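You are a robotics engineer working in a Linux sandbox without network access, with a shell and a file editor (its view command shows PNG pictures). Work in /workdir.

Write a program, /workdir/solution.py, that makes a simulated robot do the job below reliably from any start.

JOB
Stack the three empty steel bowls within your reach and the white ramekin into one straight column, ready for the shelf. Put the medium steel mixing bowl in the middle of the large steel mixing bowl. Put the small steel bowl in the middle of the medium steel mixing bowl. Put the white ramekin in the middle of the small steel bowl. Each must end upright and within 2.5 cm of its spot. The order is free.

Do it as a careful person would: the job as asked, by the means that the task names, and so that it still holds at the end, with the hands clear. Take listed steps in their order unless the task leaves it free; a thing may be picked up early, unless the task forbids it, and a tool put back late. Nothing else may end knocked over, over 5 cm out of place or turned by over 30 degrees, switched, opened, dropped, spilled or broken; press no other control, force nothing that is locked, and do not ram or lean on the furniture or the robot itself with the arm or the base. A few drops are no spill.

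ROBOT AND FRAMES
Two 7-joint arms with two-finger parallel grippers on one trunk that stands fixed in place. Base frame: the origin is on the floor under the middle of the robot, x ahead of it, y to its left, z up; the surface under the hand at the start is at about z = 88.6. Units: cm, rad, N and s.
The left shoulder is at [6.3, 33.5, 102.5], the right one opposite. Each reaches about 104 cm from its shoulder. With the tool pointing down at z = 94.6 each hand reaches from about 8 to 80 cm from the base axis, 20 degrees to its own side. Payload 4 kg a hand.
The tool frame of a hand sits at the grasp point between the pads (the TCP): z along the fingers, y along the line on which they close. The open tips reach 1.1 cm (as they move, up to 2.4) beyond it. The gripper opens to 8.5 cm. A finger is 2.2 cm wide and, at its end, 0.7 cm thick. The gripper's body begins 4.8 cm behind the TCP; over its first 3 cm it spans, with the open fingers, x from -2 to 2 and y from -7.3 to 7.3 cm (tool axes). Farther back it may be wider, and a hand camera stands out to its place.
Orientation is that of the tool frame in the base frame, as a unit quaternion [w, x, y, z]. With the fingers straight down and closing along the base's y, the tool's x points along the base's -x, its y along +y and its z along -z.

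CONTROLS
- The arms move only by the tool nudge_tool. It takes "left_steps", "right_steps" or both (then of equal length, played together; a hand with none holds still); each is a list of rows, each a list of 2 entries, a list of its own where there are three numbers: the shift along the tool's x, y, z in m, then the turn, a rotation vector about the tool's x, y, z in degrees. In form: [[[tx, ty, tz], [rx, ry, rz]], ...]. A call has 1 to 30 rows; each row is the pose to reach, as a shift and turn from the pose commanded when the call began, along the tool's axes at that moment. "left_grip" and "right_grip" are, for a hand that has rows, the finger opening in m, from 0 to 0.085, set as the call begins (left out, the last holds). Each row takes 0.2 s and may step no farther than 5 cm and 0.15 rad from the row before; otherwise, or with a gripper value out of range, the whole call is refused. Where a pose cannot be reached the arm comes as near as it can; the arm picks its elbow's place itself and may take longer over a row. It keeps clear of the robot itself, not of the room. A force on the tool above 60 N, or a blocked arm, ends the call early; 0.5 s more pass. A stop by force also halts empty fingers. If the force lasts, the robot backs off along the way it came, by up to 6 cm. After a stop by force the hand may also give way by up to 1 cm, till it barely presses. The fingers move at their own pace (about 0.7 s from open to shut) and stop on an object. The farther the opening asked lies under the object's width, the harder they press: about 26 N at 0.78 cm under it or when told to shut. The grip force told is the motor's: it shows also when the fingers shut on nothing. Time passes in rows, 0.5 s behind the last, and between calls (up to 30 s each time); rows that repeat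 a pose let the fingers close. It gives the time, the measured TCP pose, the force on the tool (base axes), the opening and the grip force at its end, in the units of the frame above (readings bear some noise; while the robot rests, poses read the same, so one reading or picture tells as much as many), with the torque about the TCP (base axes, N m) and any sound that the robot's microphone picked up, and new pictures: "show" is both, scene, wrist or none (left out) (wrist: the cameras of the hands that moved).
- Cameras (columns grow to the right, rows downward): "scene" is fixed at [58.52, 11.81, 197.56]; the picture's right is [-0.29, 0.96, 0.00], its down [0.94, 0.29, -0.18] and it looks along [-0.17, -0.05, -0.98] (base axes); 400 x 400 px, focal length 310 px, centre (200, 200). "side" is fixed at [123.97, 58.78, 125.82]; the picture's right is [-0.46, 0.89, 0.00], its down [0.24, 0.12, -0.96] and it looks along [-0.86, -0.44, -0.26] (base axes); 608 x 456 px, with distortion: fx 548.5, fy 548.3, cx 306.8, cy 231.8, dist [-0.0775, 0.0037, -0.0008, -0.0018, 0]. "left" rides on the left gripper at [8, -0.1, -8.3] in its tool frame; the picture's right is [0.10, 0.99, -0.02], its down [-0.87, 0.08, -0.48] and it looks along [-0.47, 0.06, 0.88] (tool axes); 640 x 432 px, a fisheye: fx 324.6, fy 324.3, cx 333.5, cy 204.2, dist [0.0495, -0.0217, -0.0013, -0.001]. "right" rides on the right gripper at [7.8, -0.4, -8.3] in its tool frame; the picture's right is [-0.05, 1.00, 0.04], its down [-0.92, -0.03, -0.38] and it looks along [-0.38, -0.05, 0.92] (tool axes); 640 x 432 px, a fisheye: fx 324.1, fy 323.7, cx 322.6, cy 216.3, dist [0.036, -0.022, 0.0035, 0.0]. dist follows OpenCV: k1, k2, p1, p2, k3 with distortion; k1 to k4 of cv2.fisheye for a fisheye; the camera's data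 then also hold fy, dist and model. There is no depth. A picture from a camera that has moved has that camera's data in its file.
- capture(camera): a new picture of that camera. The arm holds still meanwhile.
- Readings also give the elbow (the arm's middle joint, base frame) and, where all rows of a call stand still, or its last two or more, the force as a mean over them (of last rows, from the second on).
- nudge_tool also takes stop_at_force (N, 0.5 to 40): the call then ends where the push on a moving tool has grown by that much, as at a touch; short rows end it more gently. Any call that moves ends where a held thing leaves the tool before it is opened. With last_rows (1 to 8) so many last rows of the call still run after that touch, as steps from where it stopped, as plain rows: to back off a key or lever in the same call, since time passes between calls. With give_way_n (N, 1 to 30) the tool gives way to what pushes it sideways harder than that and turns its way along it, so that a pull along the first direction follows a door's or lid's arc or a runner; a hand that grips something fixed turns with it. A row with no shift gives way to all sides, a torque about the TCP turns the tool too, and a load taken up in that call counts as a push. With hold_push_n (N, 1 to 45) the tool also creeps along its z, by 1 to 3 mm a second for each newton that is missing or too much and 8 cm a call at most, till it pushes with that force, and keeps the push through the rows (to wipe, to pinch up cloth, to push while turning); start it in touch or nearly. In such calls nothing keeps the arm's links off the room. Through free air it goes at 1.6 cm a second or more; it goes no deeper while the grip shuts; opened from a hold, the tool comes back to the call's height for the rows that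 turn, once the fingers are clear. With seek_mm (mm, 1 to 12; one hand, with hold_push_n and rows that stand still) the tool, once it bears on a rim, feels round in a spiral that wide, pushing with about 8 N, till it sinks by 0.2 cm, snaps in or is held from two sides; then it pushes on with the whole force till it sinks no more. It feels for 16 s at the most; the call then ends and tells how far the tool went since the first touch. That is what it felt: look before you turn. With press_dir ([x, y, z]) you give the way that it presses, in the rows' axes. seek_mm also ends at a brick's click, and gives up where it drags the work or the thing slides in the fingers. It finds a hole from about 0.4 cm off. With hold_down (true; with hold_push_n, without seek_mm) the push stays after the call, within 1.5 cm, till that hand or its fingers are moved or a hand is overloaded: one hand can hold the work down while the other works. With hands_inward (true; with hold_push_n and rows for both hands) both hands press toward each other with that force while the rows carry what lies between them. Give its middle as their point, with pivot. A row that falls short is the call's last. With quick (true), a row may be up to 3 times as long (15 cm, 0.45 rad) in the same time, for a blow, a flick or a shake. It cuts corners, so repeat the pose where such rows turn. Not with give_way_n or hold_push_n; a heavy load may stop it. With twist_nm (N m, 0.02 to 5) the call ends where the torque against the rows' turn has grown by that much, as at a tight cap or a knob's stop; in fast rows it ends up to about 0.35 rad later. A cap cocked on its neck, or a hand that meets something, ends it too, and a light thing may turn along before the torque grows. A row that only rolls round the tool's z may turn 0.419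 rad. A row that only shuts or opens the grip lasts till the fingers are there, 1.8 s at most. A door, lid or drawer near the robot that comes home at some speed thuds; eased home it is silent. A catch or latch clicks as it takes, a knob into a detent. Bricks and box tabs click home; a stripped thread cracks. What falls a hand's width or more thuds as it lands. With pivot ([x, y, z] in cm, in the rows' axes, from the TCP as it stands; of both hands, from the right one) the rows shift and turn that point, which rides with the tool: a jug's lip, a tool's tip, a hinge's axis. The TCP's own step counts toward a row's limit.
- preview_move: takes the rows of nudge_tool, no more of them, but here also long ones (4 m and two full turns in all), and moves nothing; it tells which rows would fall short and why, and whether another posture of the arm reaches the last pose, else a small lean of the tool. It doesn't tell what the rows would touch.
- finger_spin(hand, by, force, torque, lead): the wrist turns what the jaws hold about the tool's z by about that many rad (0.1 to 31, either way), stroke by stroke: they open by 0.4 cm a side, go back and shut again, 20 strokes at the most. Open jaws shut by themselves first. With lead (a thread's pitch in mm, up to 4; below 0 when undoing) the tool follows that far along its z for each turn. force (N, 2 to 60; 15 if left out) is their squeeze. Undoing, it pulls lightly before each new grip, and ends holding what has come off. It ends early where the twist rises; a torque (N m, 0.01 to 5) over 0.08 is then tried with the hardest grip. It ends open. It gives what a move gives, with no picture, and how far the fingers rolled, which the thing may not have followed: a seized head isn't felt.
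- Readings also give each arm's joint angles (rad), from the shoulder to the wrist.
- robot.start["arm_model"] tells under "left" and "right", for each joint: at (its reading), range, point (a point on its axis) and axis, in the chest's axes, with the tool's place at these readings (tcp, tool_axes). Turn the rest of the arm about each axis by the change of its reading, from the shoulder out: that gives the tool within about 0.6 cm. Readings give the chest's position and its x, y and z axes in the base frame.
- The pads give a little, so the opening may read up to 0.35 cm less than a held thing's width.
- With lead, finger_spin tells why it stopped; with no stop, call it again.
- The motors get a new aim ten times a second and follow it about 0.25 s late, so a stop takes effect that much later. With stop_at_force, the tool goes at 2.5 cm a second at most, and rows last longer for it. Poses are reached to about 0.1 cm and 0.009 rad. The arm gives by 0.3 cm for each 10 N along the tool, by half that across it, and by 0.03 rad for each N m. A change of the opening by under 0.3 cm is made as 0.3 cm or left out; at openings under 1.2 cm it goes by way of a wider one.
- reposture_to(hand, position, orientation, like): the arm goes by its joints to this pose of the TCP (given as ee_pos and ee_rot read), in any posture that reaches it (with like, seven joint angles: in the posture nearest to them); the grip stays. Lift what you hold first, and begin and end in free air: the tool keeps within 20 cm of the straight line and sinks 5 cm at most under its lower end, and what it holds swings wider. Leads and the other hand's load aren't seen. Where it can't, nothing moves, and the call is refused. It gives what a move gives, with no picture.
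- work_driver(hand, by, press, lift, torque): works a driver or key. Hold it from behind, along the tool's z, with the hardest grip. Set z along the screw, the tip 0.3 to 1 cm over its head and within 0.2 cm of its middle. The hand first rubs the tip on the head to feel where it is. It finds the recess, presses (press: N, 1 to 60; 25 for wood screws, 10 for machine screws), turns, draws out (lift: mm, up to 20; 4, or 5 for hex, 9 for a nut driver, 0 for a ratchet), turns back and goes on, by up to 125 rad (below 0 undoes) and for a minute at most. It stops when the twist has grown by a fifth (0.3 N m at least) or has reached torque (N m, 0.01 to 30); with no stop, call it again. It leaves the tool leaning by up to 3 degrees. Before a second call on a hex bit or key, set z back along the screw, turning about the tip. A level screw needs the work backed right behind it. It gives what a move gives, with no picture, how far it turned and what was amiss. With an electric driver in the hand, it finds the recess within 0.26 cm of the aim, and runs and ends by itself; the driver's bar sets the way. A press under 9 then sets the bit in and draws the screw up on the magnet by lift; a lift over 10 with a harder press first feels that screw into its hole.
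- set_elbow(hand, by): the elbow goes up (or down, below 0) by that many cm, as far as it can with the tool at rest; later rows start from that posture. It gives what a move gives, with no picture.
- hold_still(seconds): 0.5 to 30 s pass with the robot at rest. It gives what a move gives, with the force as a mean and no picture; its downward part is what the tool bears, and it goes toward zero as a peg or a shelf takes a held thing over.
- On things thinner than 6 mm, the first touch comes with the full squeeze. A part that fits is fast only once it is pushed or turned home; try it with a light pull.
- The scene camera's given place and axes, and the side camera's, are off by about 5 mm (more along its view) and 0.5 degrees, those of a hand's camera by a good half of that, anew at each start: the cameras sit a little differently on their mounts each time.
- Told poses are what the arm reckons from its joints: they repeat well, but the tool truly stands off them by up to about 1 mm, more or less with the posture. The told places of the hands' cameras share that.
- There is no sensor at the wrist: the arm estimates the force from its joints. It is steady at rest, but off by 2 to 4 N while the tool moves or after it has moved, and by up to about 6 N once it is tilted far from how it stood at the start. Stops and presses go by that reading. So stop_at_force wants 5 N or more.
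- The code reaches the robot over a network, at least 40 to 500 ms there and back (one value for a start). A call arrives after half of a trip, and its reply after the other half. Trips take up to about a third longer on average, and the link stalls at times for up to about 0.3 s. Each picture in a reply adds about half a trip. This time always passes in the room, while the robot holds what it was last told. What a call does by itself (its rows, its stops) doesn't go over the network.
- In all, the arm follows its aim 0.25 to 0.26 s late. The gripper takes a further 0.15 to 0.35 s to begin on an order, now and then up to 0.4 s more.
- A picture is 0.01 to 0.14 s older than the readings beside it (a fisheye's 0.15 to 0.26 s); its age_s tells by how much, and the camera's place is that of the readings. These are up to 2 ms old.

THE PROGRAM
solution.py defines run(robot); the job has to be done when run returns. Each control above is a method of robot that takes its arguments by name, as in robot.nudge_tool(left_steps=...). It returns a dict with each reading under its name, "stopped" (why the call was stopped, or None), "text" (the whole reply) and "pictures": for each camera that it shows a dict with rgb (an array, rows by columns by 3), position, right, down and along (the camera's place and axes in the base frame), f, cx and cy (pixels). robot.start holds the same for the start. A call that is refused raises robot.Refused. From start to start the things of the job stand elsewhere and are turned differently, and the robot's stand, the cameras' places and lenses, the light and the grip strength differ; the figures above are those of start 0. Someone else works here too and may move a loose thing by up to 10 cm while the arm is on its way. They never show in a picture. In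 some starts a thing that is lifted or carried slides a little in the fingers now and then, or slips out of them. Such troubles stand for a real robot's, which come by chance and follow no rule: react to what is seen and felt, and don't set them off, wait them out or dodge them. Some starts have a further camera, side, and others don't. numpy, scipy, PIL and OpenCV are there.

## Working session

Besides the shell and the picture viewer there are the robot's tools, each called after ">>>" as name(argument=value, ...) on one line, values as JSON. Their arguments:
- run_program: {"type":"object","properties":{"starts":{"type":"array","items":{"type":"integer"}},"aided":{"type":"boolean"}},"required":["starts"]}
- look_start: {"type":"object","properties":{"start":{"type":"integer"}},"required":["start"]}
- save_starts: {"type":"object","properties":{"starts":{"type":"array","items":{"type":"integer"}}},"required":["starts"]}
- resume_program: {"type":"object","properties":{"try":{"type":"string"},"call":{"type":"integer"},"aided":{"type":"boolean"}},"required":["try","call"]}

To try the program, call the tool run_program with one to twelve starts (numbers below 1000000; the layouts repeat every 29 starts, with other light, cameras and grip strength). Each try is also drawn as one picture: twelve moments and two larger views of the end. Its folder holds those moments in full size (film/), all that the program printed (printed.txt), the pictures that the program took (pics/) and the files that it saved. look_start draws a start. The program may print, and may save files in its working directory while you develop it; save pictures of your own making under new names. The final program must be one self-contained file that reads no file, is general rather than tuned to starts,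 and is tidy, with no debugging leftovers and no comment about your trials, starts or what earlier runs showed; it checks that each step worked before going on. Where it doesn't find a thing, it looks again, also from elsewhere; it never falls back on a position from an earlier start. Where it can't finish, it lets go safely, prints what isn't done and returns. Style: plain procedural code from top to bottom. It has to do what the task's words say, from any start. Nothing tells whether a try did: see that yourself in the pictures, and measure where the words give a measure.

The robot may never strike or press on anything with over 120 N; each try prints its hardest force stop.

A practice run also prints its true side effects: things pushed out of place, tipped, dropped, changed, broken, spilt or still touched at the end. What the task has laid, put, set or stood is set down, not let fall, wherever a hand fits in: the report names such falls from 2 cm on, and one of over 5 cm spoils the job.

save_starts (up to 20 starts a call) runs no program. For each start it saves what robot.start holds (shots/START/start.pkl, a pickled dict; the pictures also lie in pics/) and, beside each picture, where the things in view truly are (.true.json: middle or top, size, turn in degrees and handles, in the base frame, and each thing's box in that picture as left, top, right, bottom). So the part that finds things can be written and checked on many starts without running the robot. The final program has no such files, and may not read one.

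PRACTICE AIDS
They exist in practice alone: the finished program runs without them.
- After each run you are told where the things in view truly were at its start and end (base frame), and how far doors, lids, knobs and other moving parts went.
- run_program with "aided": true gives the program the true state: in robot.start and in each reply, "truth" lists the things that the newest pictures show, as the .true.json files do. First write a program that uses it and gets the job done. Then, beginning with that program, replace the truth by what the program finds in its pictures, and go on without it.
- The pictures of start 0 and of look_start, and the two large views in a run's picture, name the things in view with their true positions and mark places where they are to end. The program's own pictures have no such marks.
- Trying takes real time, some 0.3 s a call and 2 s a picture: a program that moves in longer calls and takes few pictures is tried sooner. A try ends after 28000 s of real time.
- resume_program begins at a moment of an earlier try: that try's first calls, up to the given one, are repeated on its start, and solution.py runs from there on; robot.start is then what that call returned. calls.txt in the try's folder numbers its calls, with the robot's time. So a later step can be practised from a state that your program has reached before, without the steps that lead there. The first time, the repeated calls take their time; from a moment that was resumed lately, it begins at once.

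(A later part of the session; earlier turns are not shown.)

View /workdir/pics/scenes0.png

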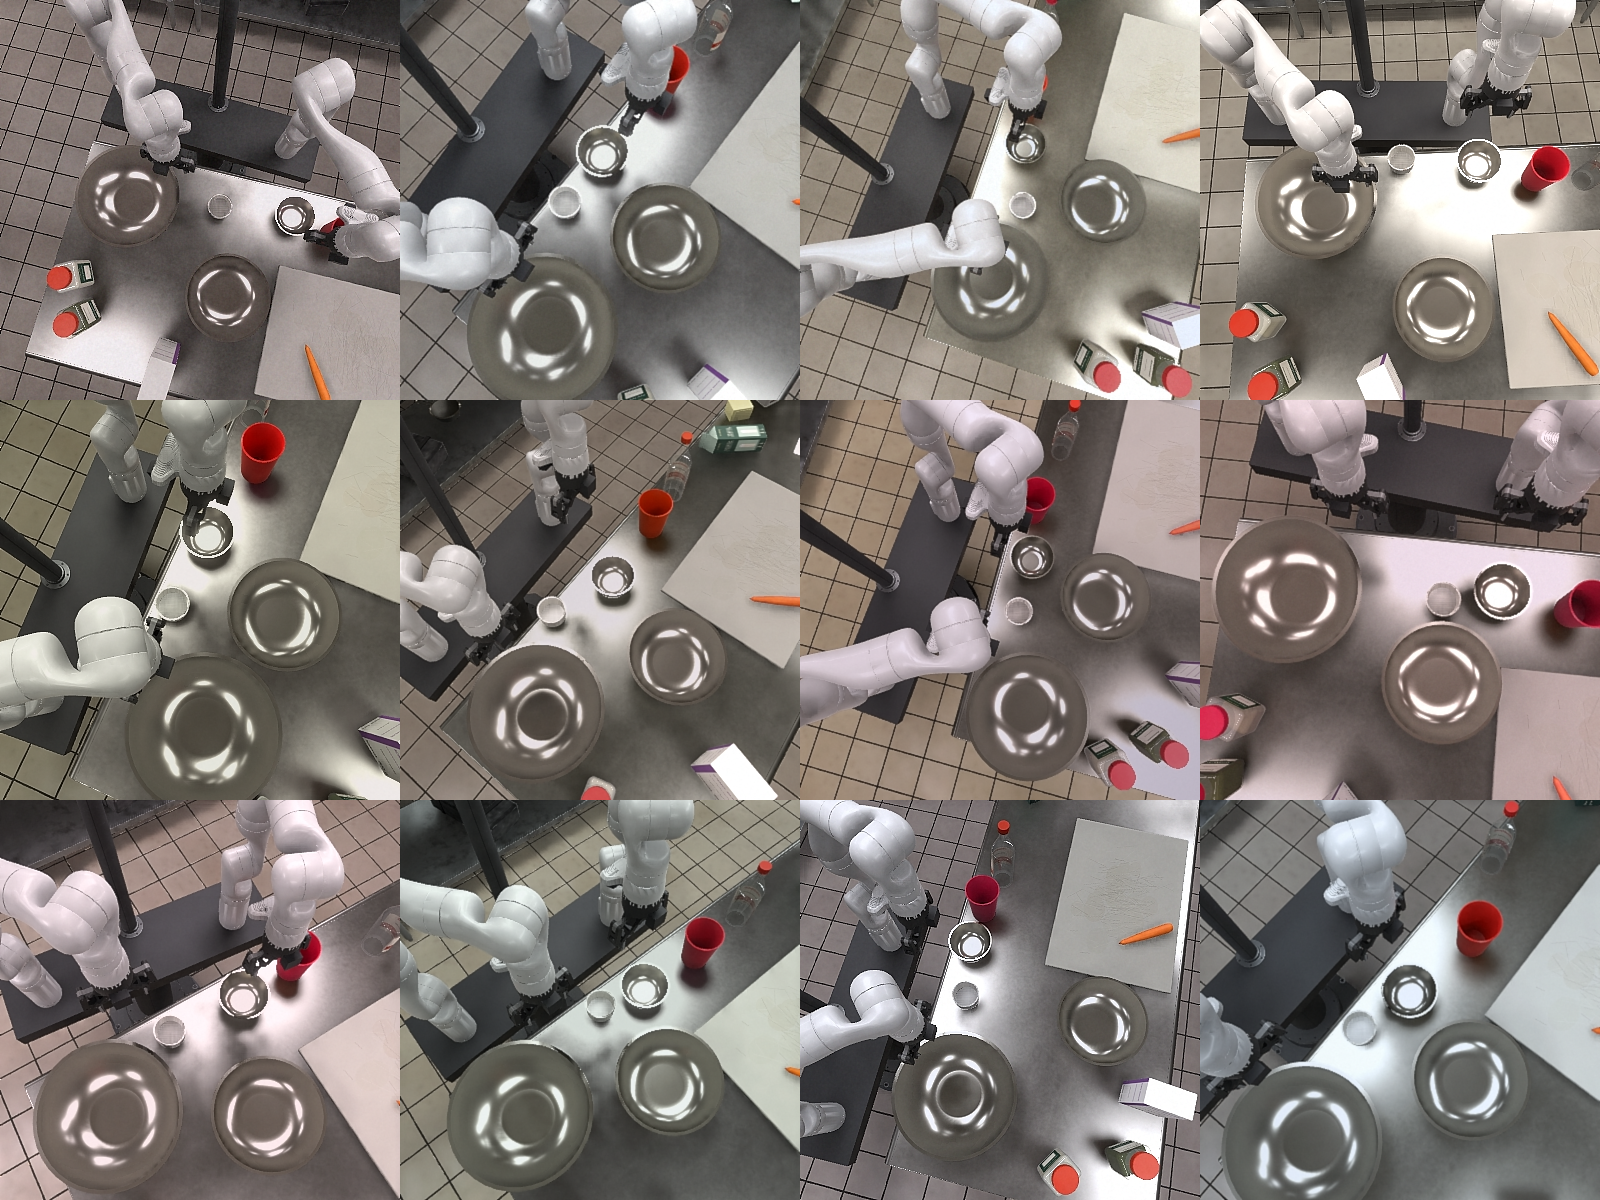

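View /workdir/pics/scenes1.png

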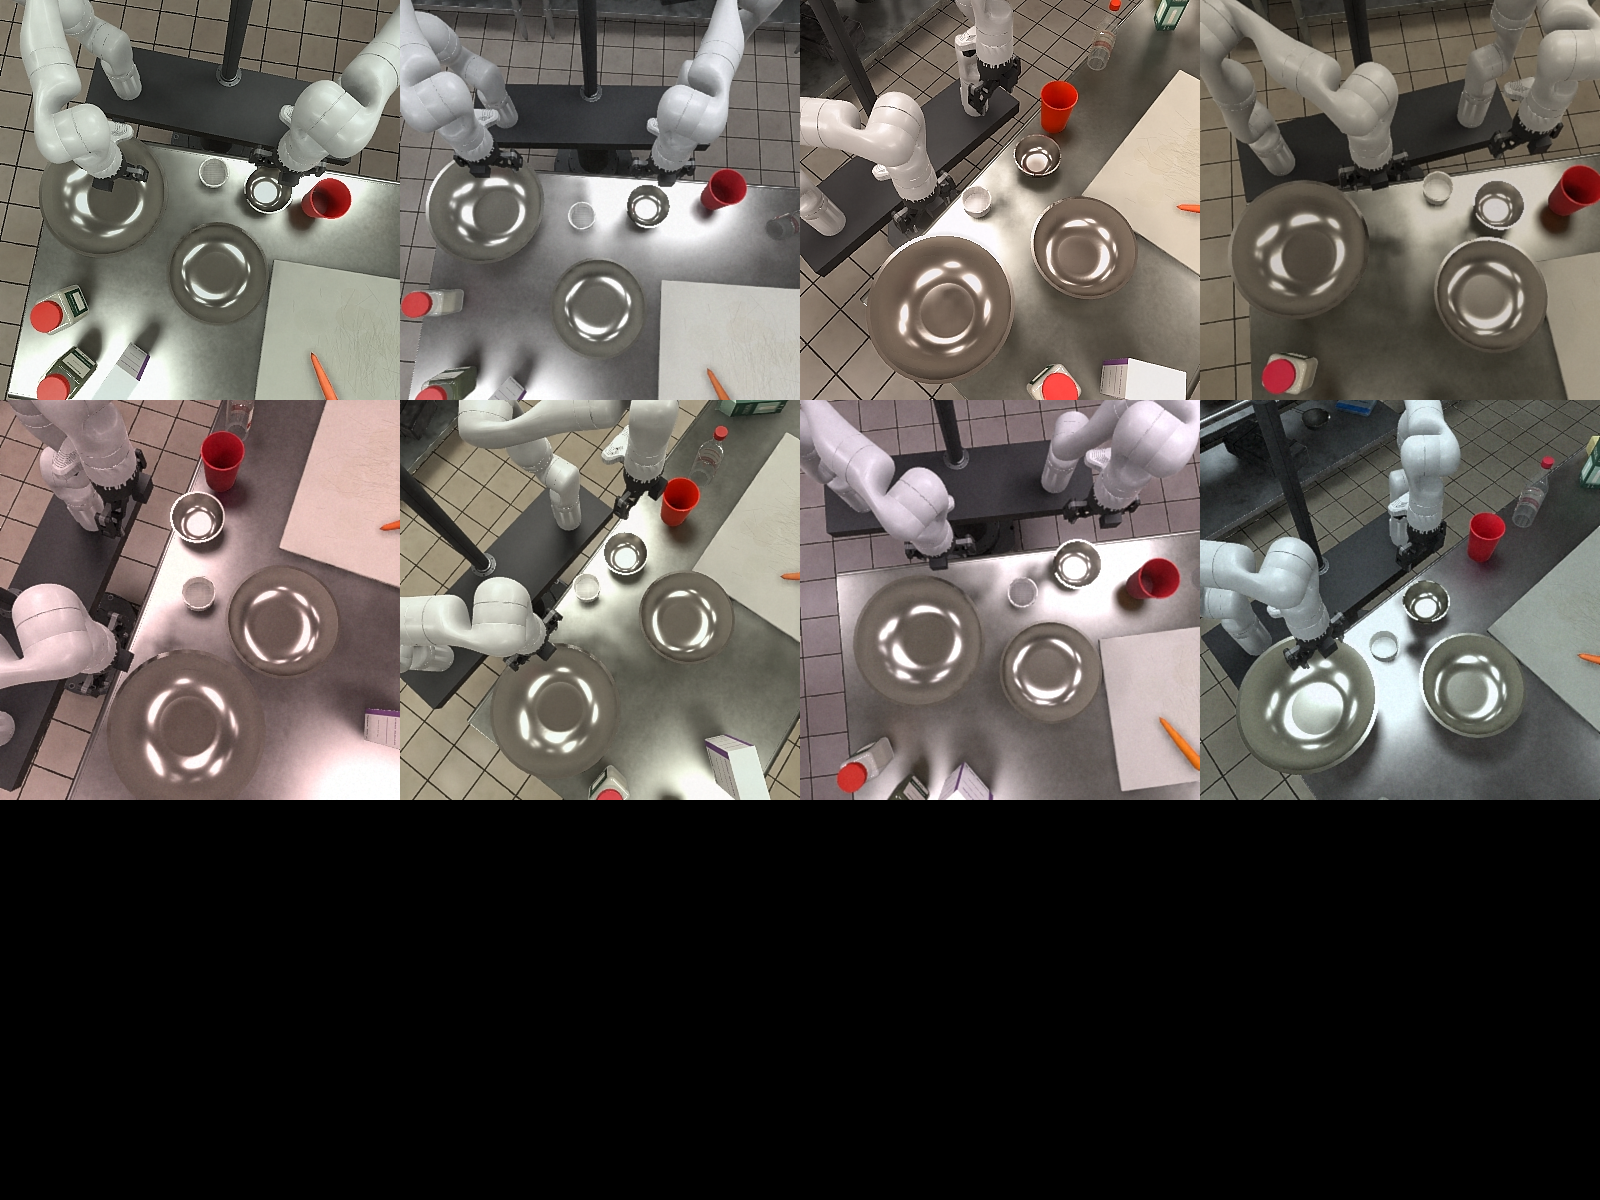

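```bash
cd /workdir; python3 -c "
import pickle,numpy as np,cv2
from PIL import Image
S=[pickle.load(open(f'shots/{s}/start.pkl','rb'))['pictures'] for s in (1,2,10)]
rows=[np.hstack([p['right']['rgb'],p['left']['rgb'],cv2.resize(p['side']['rgb'],(576,432))]) for p in S]
Image.fromarray(np.vstack(rows)).save('pics/w0.png')
for s in range(20):
    p=pickle.load(open(f'shots/{s}/start.pkl','rb'))
    print(s,[(c,q['rgb'].shape[:2]) for c,q in p['pictures'].items()],p['pictures']['side']['position'],p['left_joint angles'],p['right_joint angles'])
"
```

```text
0 [('scene', (400, 400)), ('right', (432, 640)), ('left', (432, 640)), ('side', (456, 608))] [123.97  58.78 125.82] [0.552, 0.368, 1.234, 1.351, -0.351, 1.656, -2.513] [0.754, 0.283, 0.01, 1.164, -0.003, 1.695, 2.398]
1 [('scene', (400, 400)), ('right', (432, 640)), ('left', (432, 640)), ('side', (456, 608))] [123.64   1.13 141.41] [-0.003, 0.291, -0.634, 1.264, 0.171, 1.641, 2.543] [2.178, -0.332, 1.484, 1.379, 0.339, 1.78, 2.513]
2 [('scene', (400, 400)), ('right', (432, 640)), ('left', (432, 640)), ('side', (456, 608))] [ 97.99  67.81 137.91] [0.162, 0.19, -0.278, 1.374, 0.052, 1.585, 2.707] [0.106, 0.265, -0.457, 1.297, 0.115, 1.606, 2.595]
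3 [('scene', (400, 400)), ('right', (432, 640)), ('left', (432, 640)), ('side', (456, 608))] [ 77.4   96.55 136.16] [1.007, -0.215, 0.763, 1.431, 0.154, 1.862, 2.932] [0.637, 0.536, -0.127, 0.84, 0.066, 1.768, 2.407]
4 [('scene', (400, 400)), ('right', (432, 640)), ('left', (432, 640)), ('side', (456, 608))] [108.94  33.79 141.45] [0.253, 0.049, -0.311, 1.408, 0.016, 1.686, 2.581] [0.56, 0.056, 0.002, 1.384, 0.0, 1.702, 2.587]
5 [('scene', (400, 400)), ('right', (432, 640)), ('left', (432, 640)), ('side', (456, 608))] [125.98  40.2  138.95] [0.583, 0.136, -0.023, 1.143, 0.003, 1.862, 2.536] [-0.586, 0.183, -1.045, 1.436, 0.157, 1.613, 2.697]
6 [('scene', (400, 400)), ('right', (432, 640)), ('left', (432, 640)), ('side', (456, 608))] [127.85  24.51 139.06] [0.534, 0.04, -0.009, 1.395, 0.0, 1.707, 2.601] [0.583, 0.145, -0.058, 1.299, 0.009, 1.7, 2.503]
7 [('scene', (400, 400)), ('right', (432, 640)), ('left', (432, 640)), ('side', (456, 608))] [100.51  70.67 141.67] [-1.131, 0.398, -1.868, 1.368, 0.398, 1.871, 2.508] [0.737, 0.279, -0.016, 1.251, 0.005, 1.611, 2.389]
8 [('scene', (400, 400)), ('right', (432, 640)), ('left', (432, 640)), ('side', (456, 608))] [121.26  41.81 136.65] [0.096, 0.105, -0.22, 1.473, 0.021, 1.566, 2.827] [0.616, 0.176, -0.04, 1.164, 0.007, 1.801, 2.489]
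9 [('scene', (400, 400)), ('right', (432, 640)), ('left', (432, 640)), ('side', (456, 608))] [156.62  11.83 154.33] [0.534, 0.173, -0.129, 1.114, 0.023, 1.857, 2.487] [0.572, 0.084, -0.005, 1.36, -0.002, 1.702, 2.562]
10 [('scene', (400, 400)), ('right', (432, 640)), ('left', (432, 640)), ('side', (456, 608))] [141.23  33.91 133.44] [0.51, -0.024, 0.026, 1.41, 0.003, 1.752, 2.658] [0.726, 0.26, -0.007, 1.29, 0.002, 1.592, 2.409]
11 [('scene', (400, 400)), ('right', (432, 640)), ('left', (432, 640)), ('side', (456, 608))] [103.06  58.82 139.73] [0.251, 0.04, -0.302, 1.429, 0.01, 1.674, 2.59] [0.529, 0.049, -0.01, 1.304, 0.0, 1.789, 2.602]
12 [('scene', (400, 400)), ('right', (432, 640)), ('left', (432, 640)), ('side', (456, 608))] [124.26  13.35 138.42] [0.51, 0.054, -0.042, 1.342, 0.002, 1.745, 2.59] [-0.325, 0.257, -0.909, 1.401, 0.202, 1.576, 2.576]
13 [('scene', (400, 400)), ('right', (432, 640)), ('left', (432, 640)), ('side', (456, 608))] [152.68  52.05 148.56] [0.122, 0.199, -0.333, 1.309, 0.065, 1.644, 2.695] [-0.522, 0.269, -1.136, 1.363, 0.246, 1.658, 2.564]
14 [('scene', (400, 400)), ('right', (432, 640)), ('left', (432, 640)), ('side', (456, 608))] [ 55.44  81.84 137.48] [0.543, 0.054, -0.012, 1.368, 0.002, 1.719, 2.588] [0.049, 0.309, -0.602, 1.236, 0.175, 1.646, 2.524]
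15 [('scene', (400, 400)), ('right', (432, 640)), ('left', (432, 640)), ('side', (456, 608))] [121.41  44.92 125.67] [-0.175, 0.065, -0.44, 1.395, 0.028, 1.688, 2.885] [0.698, 0.243, -0.019, 1.182, 0.005, 1.719, 2.426]
16 [('scene', (400, 400)), ('right', (432, 640)), ('left', (432, 640)), ('side', (456, 608))] [ 27.54 -66.65 136.12] [1.361, -0.079, 0.82, 1.3, 0.059, 1.894, 2.618] [0.717, 0.262, -0.019, 1.197, 0.003, 1.682, 2.409]
17 [('scene', (400, 400)), ('right', (432, 640)), ('left', (432, 640)), ('side', (456, 608))] [ 93.94  82.43 125.23] [-1.684, -0.34, -1.094, 1.361, -0.321, 1.925, -2.642] [0.698, 0.241, -0.005, 1.115, 0.0, 1.784, 2.44]
18 [('scene', (400, 400)), ('right', (432, 640)), ('left', (432, 640)), ('side', (456, 608))] [ -1.25  78.82 129.99] [1.864, -0.525, 1.009, 1.527, 0.463, 1.883, 2.368] [0.752, 0.305, -0.023, 1.203, 0.007, 1.635, 2.368]
19 [('scene', (400, 400)), ('right', (432, 640)), ('left', (432, 640)), ('side', (456, 608))] [ 80.43  65.47 141.04] [0.41, 0.166, -0.288, 1.386, 0.047, 1.597, 2.449] [-0.714, 0.337, -1.403, 1.435, 0.332, 1.644, 2.487]
```

View /workdir/pics/w0.png

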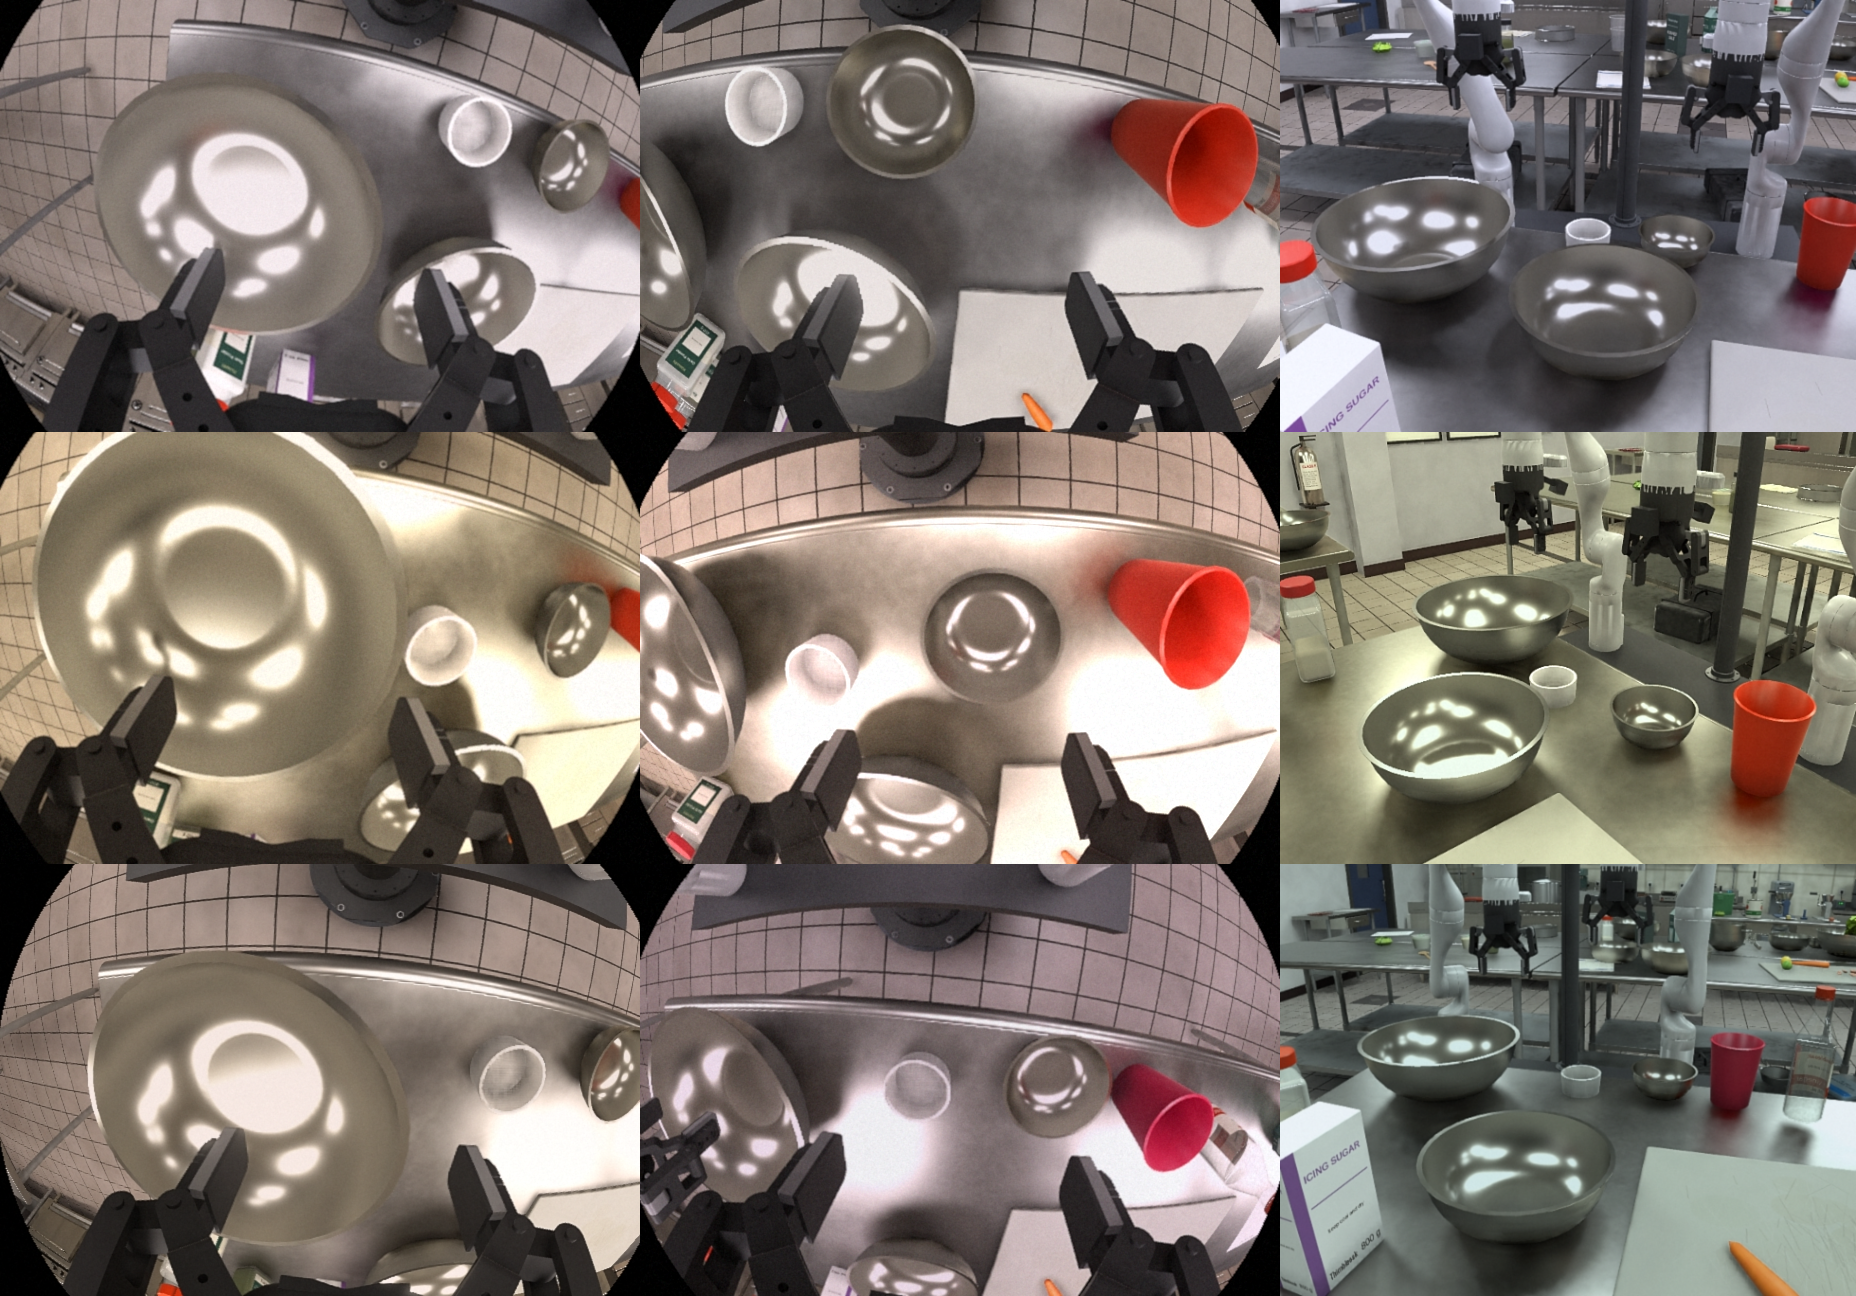

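```bash
cd /workdir; cat > dev.py <<'E'
import json,glob,pickle,numpy as np,cv2
from PIL import Image
def load(s):
    T={}
    for f in glob.glob(f'shots/{s}/pics/*.true.json'):
        for t in json.load(open(f))['things']: T[t['name']]=t
    return pickle.load(open(f'shots/{s}/start.pkl','rb')),T
NAMES={'large':'large steel mixing bowl','medium':'steel mixing bowl','small':'small steel bowl','ramekin':'ramekin'}
def project(cam,P):
    d=np.asarray(P,float)-np.asarray(cam['position'])
    x,y,z=d@np.asarray(cam['right']),d@np.asarray(cam['down']),d@np.asarray(cam['along'])
    k=cam.get('dist')
    if cam.get('model')=='fisheye':
        r=np.hypot(x,y)+1e-9; t=np.arctan2(r,z); t2=t*t
        s=t*(1+t2*(k[0]+t2*(k[1]+t2*(k[2]+t2*k[3]))))/r
        u,v=x*s,y*s
    else:
        u,v=x/z,y/z
        if k is not None:
            r2=u*u+v*v; s=1+r2*(k[0]+r2*(k[1]+r2*k[4]))
            u,v=u*s+2*k[2]*u*v+k[3]*(r2+2*u*u),v*s+k[2]*(r2+2*v*v)+2*k[3]*u*v
    return np.stack([cam['cx']+cam['f']*u,cam['cy']+cam.get('fy',cam['f'])*v],-1)
def trim(t,n=60,s=1,z=None):
    a=np.linspace(0,2*np.pi,n,endpoint=False); y=np.radians(t['yaw'])
    p=np.stack([t['size'][0]/2*np.cos(a)*s,t['size'][1]/2*np.sin(a)*s],1)@np.array([[np.cos(y),np.sin(y)],[-np.sin(y),np.cos(y)]])
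    return np.c_[p+t['centre'][:2],np.full(n,t['foot_top_z'][1] if z is None else z)]
E
cat > v1.py <<'E'
from dev import *
tiles=[]
for s,c,n in [(0,'side','medium'),(15,'side','medium'),(17,'side','small'),(1,'left','small'),(1,'left','ramekin'),(2,'right','ramekin'),(2,'right','large'),(15,'side','large'),(16,'side','large')]:
    st,T=load(s); cam=st['pictures'][c]; t=T[NAMES[n]]
    uv=project(cam,trim(t)); m=project(cam,t['centre']); h=np.ptp(uv,axis=0).max()*0.65
    k=500/(2*h); M=np.array([[k,0,250-k*m[0]],[0,k,250-k*m[1]]])
    im=cv2.warpAffine(cam['rgb'],M,(500,500),flags=cv2.INTER_CUBIC)
    for p in uv*k+M[:,2]: cv2.circle(im,tuple(int(x) for x in p),1,(0,255,0),-1)
    for p in project(cam,trim(t,s=.4 if n!='ramekin' else 1,z=t['foot_top_z'][0]))*k+M[:,2]: cv2.circle(im,tuple(int(x) for x in p),1,(255,0,0),-1)
    tiles.append(im)
Image.fromarray(np.vstack([np.hstack(tiles[i*3:i*3+3]) for i in range(3)])).save('pics/v1.png')
E
python3 v1.py
```

```text
(no output)
```

View /workdir/pics/v1.png

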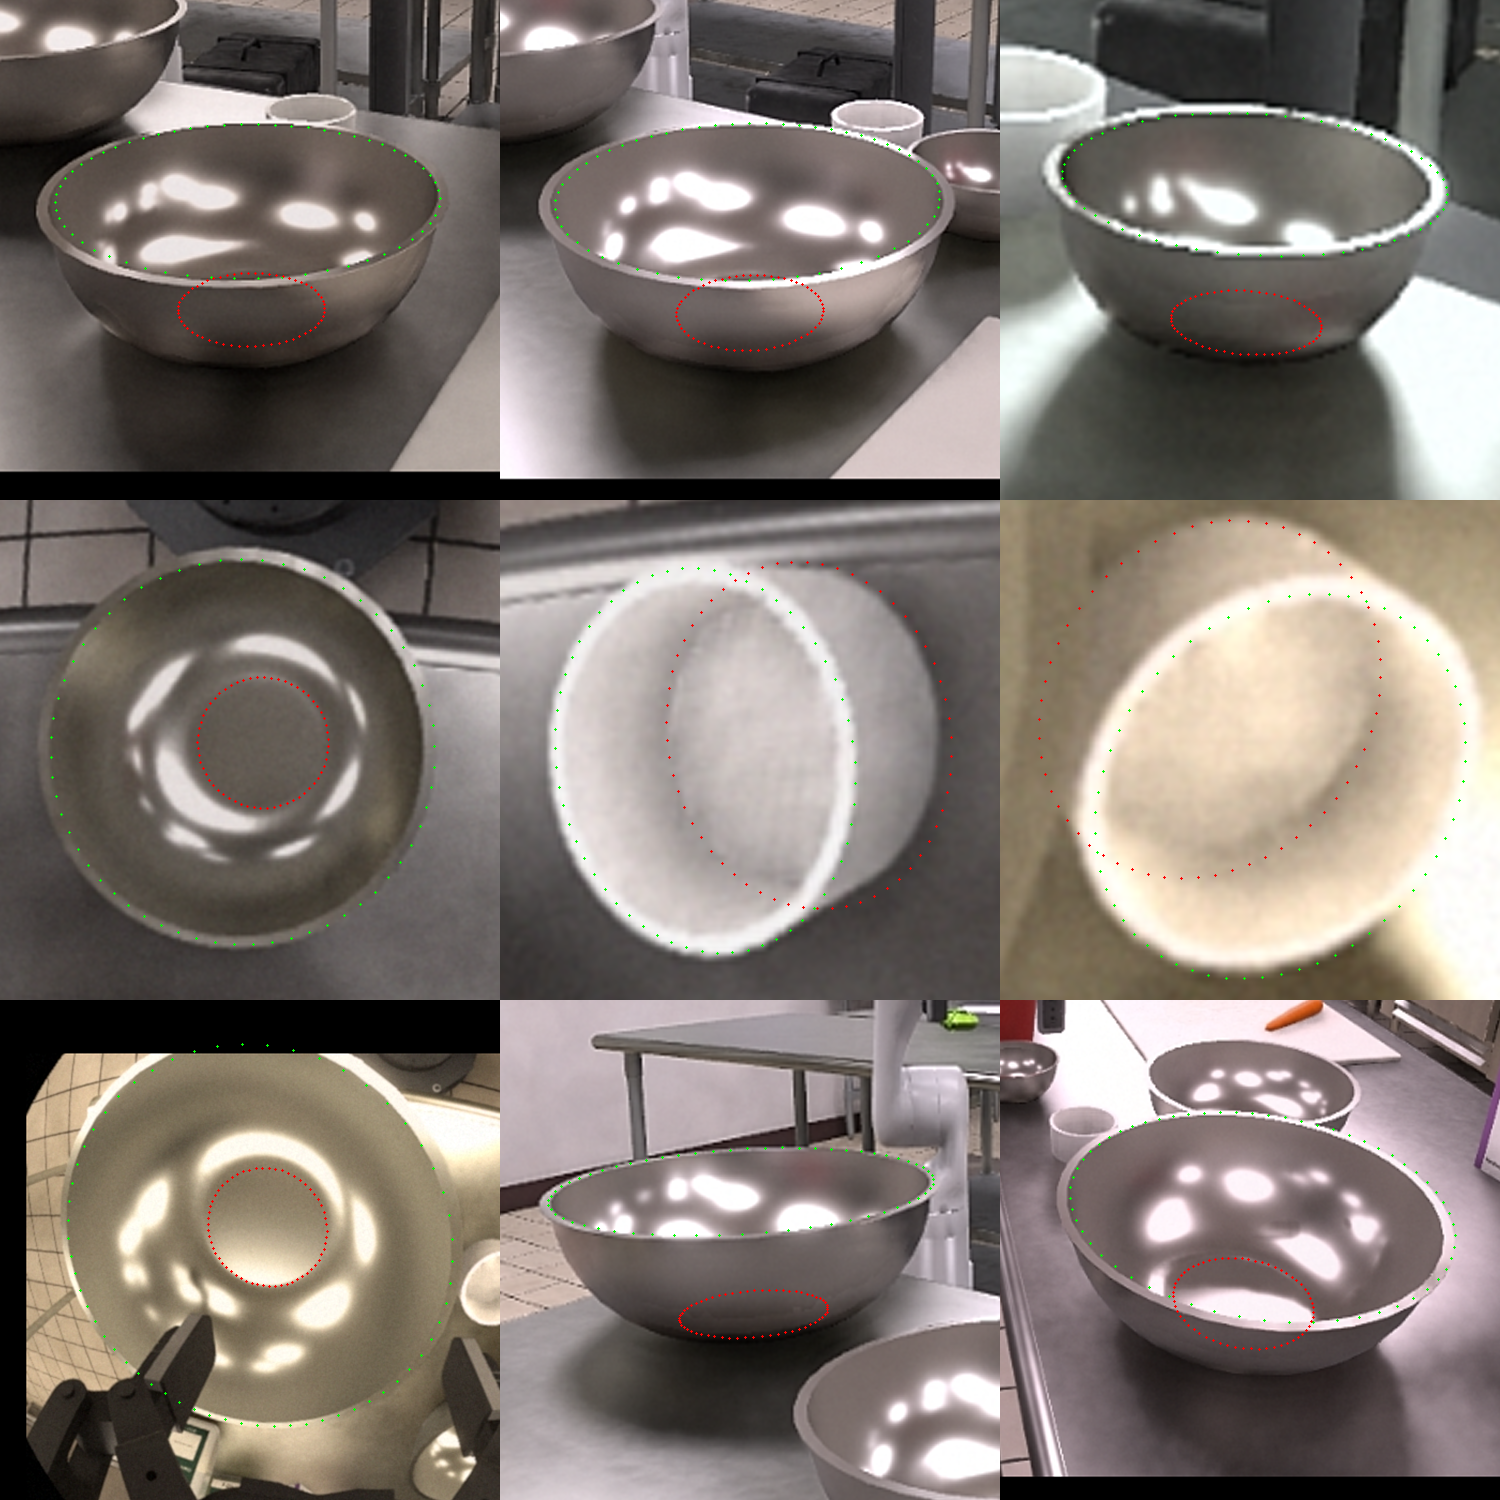

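```bash
cd /workdir; cat > solution.py <<'E'
import numpy as np
from scipy.spatial.transform import Rotation

UP = np.array([0.0, 0.0, 1.0])
NAMES={'large':'large steel mixing bowl','medium':'steel mixing bowl','small':'small steel bowl','ramekin':'ramekin'}
now = {}

def unit(a): return np.array([np.cos(a), np.sin(a), 0.0])
def wrap(a): return (a + np.pi) % (2*np.pi) - np.pi
def pose(hand):
    return np.array(now[hand+'_ee_pos']), Rotation.from_quat(now[hand+'_ee_rot'], scalar_first=True).as_matrix()
def grip_axes(az, side, lean):
    z = -np.cos(lean)*UP - np.sin(lean)*unit(az)
    x = unit(az + side*np.pi/2)
    return np.column_stack([x, np.cross(z, x), z])
def move(robot, hand, p, R=None, speed=15, grip=None, **kw):
    while True:
        p0, R0 = pose(hand)
        d = R0.T @ (p - p0)
        w = Rotation.from_matrix(R0.T @ R).as_rotvec() if R is not None else np.zeros(3)
        n = int(np.ceil(max(np.linalg.norm(d)/(speed*.2), np.linalg.norm(w)/.12, 1)))
        rows = [[list(d*(i+1)/n/100), list(np.degrees(w)*(i+1)/n)] for i in range(min(n,30))]
        a = {hand+'_steps': rows}
        if grip is not None: a[hand+'_grip'] = grip/100
        r = robot.nudge_tool(**a, **kw); now.update(r)
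        if n <= 30 or r['stopped']: break
    print('  mv', np.round(p,2), r[hand+'_ee_pos'], r[hand+'_force'], r[hand+'_ft_torque'], r[hand+'_width'], r[hand+'_gripper_force'], r[hand+'_joint angles'], r['stopped'], r['time_s'])
    return r
def truth(r, n):
    return [t for t in r['truth'] if t['name']==NAMES[n]][0]
def run(robot):
    now.update(robot.start)
    print([a for a in dir(robot) if not a.startswith('_')])
    move(robot,'right',np.array([25,-50,125.]),grip_axes(np.radians(0),1,0))
    hand='left'; sh=np.array([6.3,33.5,102.5])
    for n,lean,depth in (('medium',12,.7),('small',8,-.2),('ramekin',0,0)):
        r=robot.capture(camera='scene'); print(r.keys())
        t=truth(r,n); L=truth(r,'large')
        c=np.array(t['centre'][:2]+[t['foot_top_z'][1]]); h=t['size'][2]
        az=np.arctan2(*(sh-c)[1::-1])
        a=az-np.radians(t['yaw']); rad=1/np.hypot(np.cos(a)/t['size'][0],np.sin(a)/t['size'][1])/2-.2
        R=grip_axes(az,1,np.radians(lean))
        g=c+rad*unit(az)+depth*R[:,2]
        p=g.copy(); p[2]=112
        move(robot,hand,p,R,grip=4,show='wrist')
        move(robot,hand,g-4*R[:,2],R)
        move(robot,hand,g,R,speed=2.5,stop_at_force=8,show='wrist')
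        r=move(robot,hand,pose(hand)[0],grip=0,show='both'); print(truth(r,n)); print(r['text'])
        r=move(robot,hand,g+4*UP,R,speed=5,show='both'); print(truth(r,n))
        robot.capture(camera='side')
        p=g.copy(); p[2]=L['foot_top_z'][1]+h+3
        move(robot,hand,p,R,speed=10)
        c2=np.array(L['centre'][:2]+[L['foot_top_z'][0]+h+.4])
        az2=np.arctan2(*(sh-c2)[1::-1]); R2=grip_axes(az2,1,np.radians(lean))
        g2=c2+rad*unit(az2)+depth*R2[:,2]
        q=g2.copy(); q[2]=p[2]
        r=move(robot,hand,q,R2,speed=12,show='both'); print(truth(r,n))
        robot.capture(camera='side')
        move(robot,hand,g2+4*UP,R2,speed=8)
        r=move(robot,hand,g2-1*UP,R2,speed=1.5,stop_at_force=5,show='both'); print(truth(r,n)); print(r['text'])
        robot.capture(camera='side')
        r=move(robot,hand,pose(hand)[0],grip=2,show='both'); print(truth(r,n))
        move(robot,hand,pose(hand)[0]-4*R2[:,2],R2,speed=4)
        r=move(robot,hand,q,R2,show='both'); print(truth(r,n))
    print(robot.preview_move(left_steps=[[[0,0.5,0],[0,0,0]]]))
E
```

```text
(no output)
```

>>> run_program(starts=[0], aided=true)

```text
start 0: the program crashed; ended at 4 s after 2 calls; force stops 0; side effects: none; picture: runs/002_start0/film.png
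truly, at the start (base frame, cm): steel mixing bowl middle [68.6, 23.5, 93.0], turned -99.0 degrees; line bowl top [47.1, -16.9, 89.0], turned -166.0 degrees; small steel bowl middle [36.5, 38.6, 91.4], turned 73.0 degrees; bowl m top [68.6, 23.5, 89.0], turned -99.0 degrees; ramekin middle [40.7, 13.1, 90.7], turned -27.0 degrees; bowl s top [36.5, 38.6, 89.0], turned 73.0 degrees; red tumbler middle [38.5, 53.6, 95.4], turned 166.0 degrees; large steel mixing bowl middle [47.1, -16.9, 94.4], turned -166.0 degrees; white vinegar bottle middle [30.7, 69.4, 101.1], turned -142.0 degrees
truly, at the end (base frame, cm): steel mixing bowl middle [68.6, 23.5, 93.0], turned -99.0 degrees; line bowl top [47.1, -16.9, 89.0], turned -166.0 degrees; small steel bowl middle [36.5, 38.6, 91.4], turned 73.0 degrees; bowl m top [68.6, 23.5, 89.0], turned -99.0 degrees; ramekin middle [40.7, 13.1, 90.7], turned -27.0 degrees; bowl s top [36.5, 38.6, 89.0], turned 73.0 degrees; red tumbler middle [38.5, 53.6, 95.4], turned 166.0 degrees; white vinegar bottle middle [30.7, 69.4, 101.1], turned -142.0 degrees
['Refused', 'start']
  mv [ 25. -50. 125.] [24.95, -50.02, 124.94] [-1.0, 0.7, -1.5] [-0.23, -0.2, -0.07] 8.51 0.0 [0.159, -0.155, 0.705, 1.306, 0.105, 1.95, 2.147] None 4.0
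dict_keys(['stopped', 'text', 'taken', 'truth', 'pictures'])
Traceback (most recent call last):
  File "solution.py", line 38, in run
    t=truth(r,n); L=truth(r,'large')
                    ~~~~~^^^^^^^^^^^
  File "solution.py", line 30, in truth
    return [t for t in r['truth'] if t['name']==NAMES[n]][0]
           ~~~~~~~~~~~~~~~~~~~~~~~~~~~~~~~~~~~~~~~~~~~~~~^^^
IndexError: list index out of range
```

```bash
cd /workdir; python3 - <<'E'
s=open('solution.py').read()
s=s.replace("""    return [t for t in r['truth'] if t['name']==NAMES[n]][0]""","""    TR.update({t['name']:t for t in r['truth']})
    return TR[NAMES[n]]
TR={}""").replace("    now.update(robot.start)\n","    now.update(robot.start); truth(robot.start,'large')\n")
open('solution.py','w').write(s)
E
```

```text
(no output)
```

>>> run_program(starts=[0], aided=true)

```text
start 0: the program ran to its end; ended at 331 s after 289 calls; force stops 0; side effects: bowl s is still touched; picture: runs/003_start0/film.png
truly, at the start (base frame, cm): steel mixing bowl middle [68.6, 23.5, 93.0], turned -99.0 degrees; line bowl top [47.1, -16.9, 89.0], turned -166.0 degrees; small steel bowl middle [36.5, 38.6, 91.4], turned 73.0 degrees; bowl m top [68.6, 23.5, 89.0], turned -99.0 degrees; ramekin middle [40.7, 13.1, 90.7], turned -27.0 degrees; bowl s top [36.5, 38.6, 89.0], turned 73.0 degrees; red tumbler middle [38.5, 53.6, 95.4], turned 166.0 degrees; large steel mixing bowl middle [47.1, -16.9, 94.4], turned -166.0 degrees; white vinegar bottle middle [30.7, 69.4, 101.1], turned -142.0 degrees
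truly, at the end (base frame, cm): steel mixing bowl middle [68.6, 23.5, 93.0], turned -99.0 degrees; line bowl top [47.1, -16.9, 89.0], turned -166.0 degrees; small steel bowl middle [38.9, 8.9, 96.4], turned 62.0 degrees; bowl m top [68.6, 23.5, 89.0], turned -99.0 degrees; ramekin middle [39.9, 11.3, 92.6], turned -15.0 degrees; bowl s top [39.2, 10.3, 94.5], turned 62.0 degrees; large steel mixing bowl middle [47.1, -16.9, 94.4], turned -166.0 degrees
.07]
right_width: 8.51
right_gripper_force: 0.1
right_joint angles: [0.161, -0.157, 0.7, 1.307, 0.108, 1.948, 2.145]
right_elbow: [-0.0, -34.69, 144.11]
left joints allow a turn about the tool's z of: [6.283, 0.0]
chest position: [-0.02, 0.01, 102.5]
chest axes: [[1.0, 0.0, 0.0001], [0.0, 1.0, 0.0], [-0.0001, 0.0, 1.0]]
stopped in row 2 (left hand): the force on the tool changed by as much as was asked; the commanded pose now lies on the row's line, as far along as the tool got
  mv [38.76  5.19 96.33] [38.79, 5.21, 96.35] [-0.6, 0.3, 6.1] [0.31, -0.09, 0.15] 2.04 0.1 [1.422, 1.318, 2.197, 1.862, -1.276, 2.068, -3.084] None 328.7
{'name': 'ramekin', 'centre': [39.9, 11.3, 92.6], 'size': [8.6, 8.1, 4.2], 'yaw': -15.0, 'tilt': 33, 'foot_top_z': [88.3, 96.8]}
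  mv [ 38.79   5.21 100.35] [38.79, 5.2, 96.34] [-0.6, 0.3, 6.2] [0.32, -0.1, 0.12] 2.04 0.1 [1.422, 1.318, 2.197, 1.862, -1.276, 2.068, -3.084] None 329.6
  mv [ 44.52 -13.71 107.4 ] [38.78, 5.2, 96.34] [-0.7, 0.3, 6.1] [0.32, -0.09, 0.13] 2.04 0.0 [1.422, 1.318, 2.197, 1.862, -1.276, 2.068, -3.084] None 330.4
{'name': 'ramekin', 'centre': [39.9, 11.3, 92.6], 'size': [8.6, 8.1, 4.2], 'yaw': -15.0, 'tilt': 33, 'foot_top_z': [88.3, 96.8]}
{'stopped': None, 'text': "left hand would fall short: row 1 (row 1: the arm would meet the robot's body; short by 20.9 cm and 0.0 rad; another posture of the arm reaches the last pose)", 'left hand would fall short': "row 1 (row 1: the arm would meet the robot's body; short by 20.9 cm and 0.0 rad; another posture of the arm reaches the last pose)", 'truth': [{'name': 'steel mixing bowl', 'centre': [68.6, 23.5, 93.0], 'size': [25.8, 24.5, 8.9], 'yaw': -99.0, 'tilt': 0, 'foot_top_z': [88.6, 97.5], 'handles': [[66.5, 10.8, 96.4]]}, {'name': 'line bowl', 'top': [47.1, -16.9, 89.0], 'size': [12.7, 12.7], 'yaw': -166.0}, {'name': 'small steel bowl', 'centre': [38.9, 8.9, 96.4], 'size': [13.4, 13.4, 5.5], 'yaw': 62.0, 'tilt': 37, 'foot_top_z': [89.3, 103.4], 'handles': [[41.2, 12.6, 101.6]]}, {'name': 'bowl m', 'top': [68.6, 23.5, 89.0], 'size': [9.6, 9.6], 'yaw': -99.0}, {'name': 'ramekin', 'centre': [39.9, 11.3, 92.6], 'size': [8.6, 8.1, 4.2], 'yaw': -15.0, 'tilt': 33, 'foot_top_z': [88.3, 96.8]}, {'name': 'bowl s', 'top': [39.2, 10.3, 94.5], 'size': [5.3, 5.3], 'yaw': 62.0}, {'name': 'large steel mixing bowl', 'centre': [47.1, -16.9, 94.4], 'size': [32.5, 32.5, 11.6], 'yaw': -166.0, 'tilt': 0, 'foot_top_z': [88.6, 100.2], 'handles': [[31.5, -20.9, 99.1]]}], 'pictures': {}}
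```

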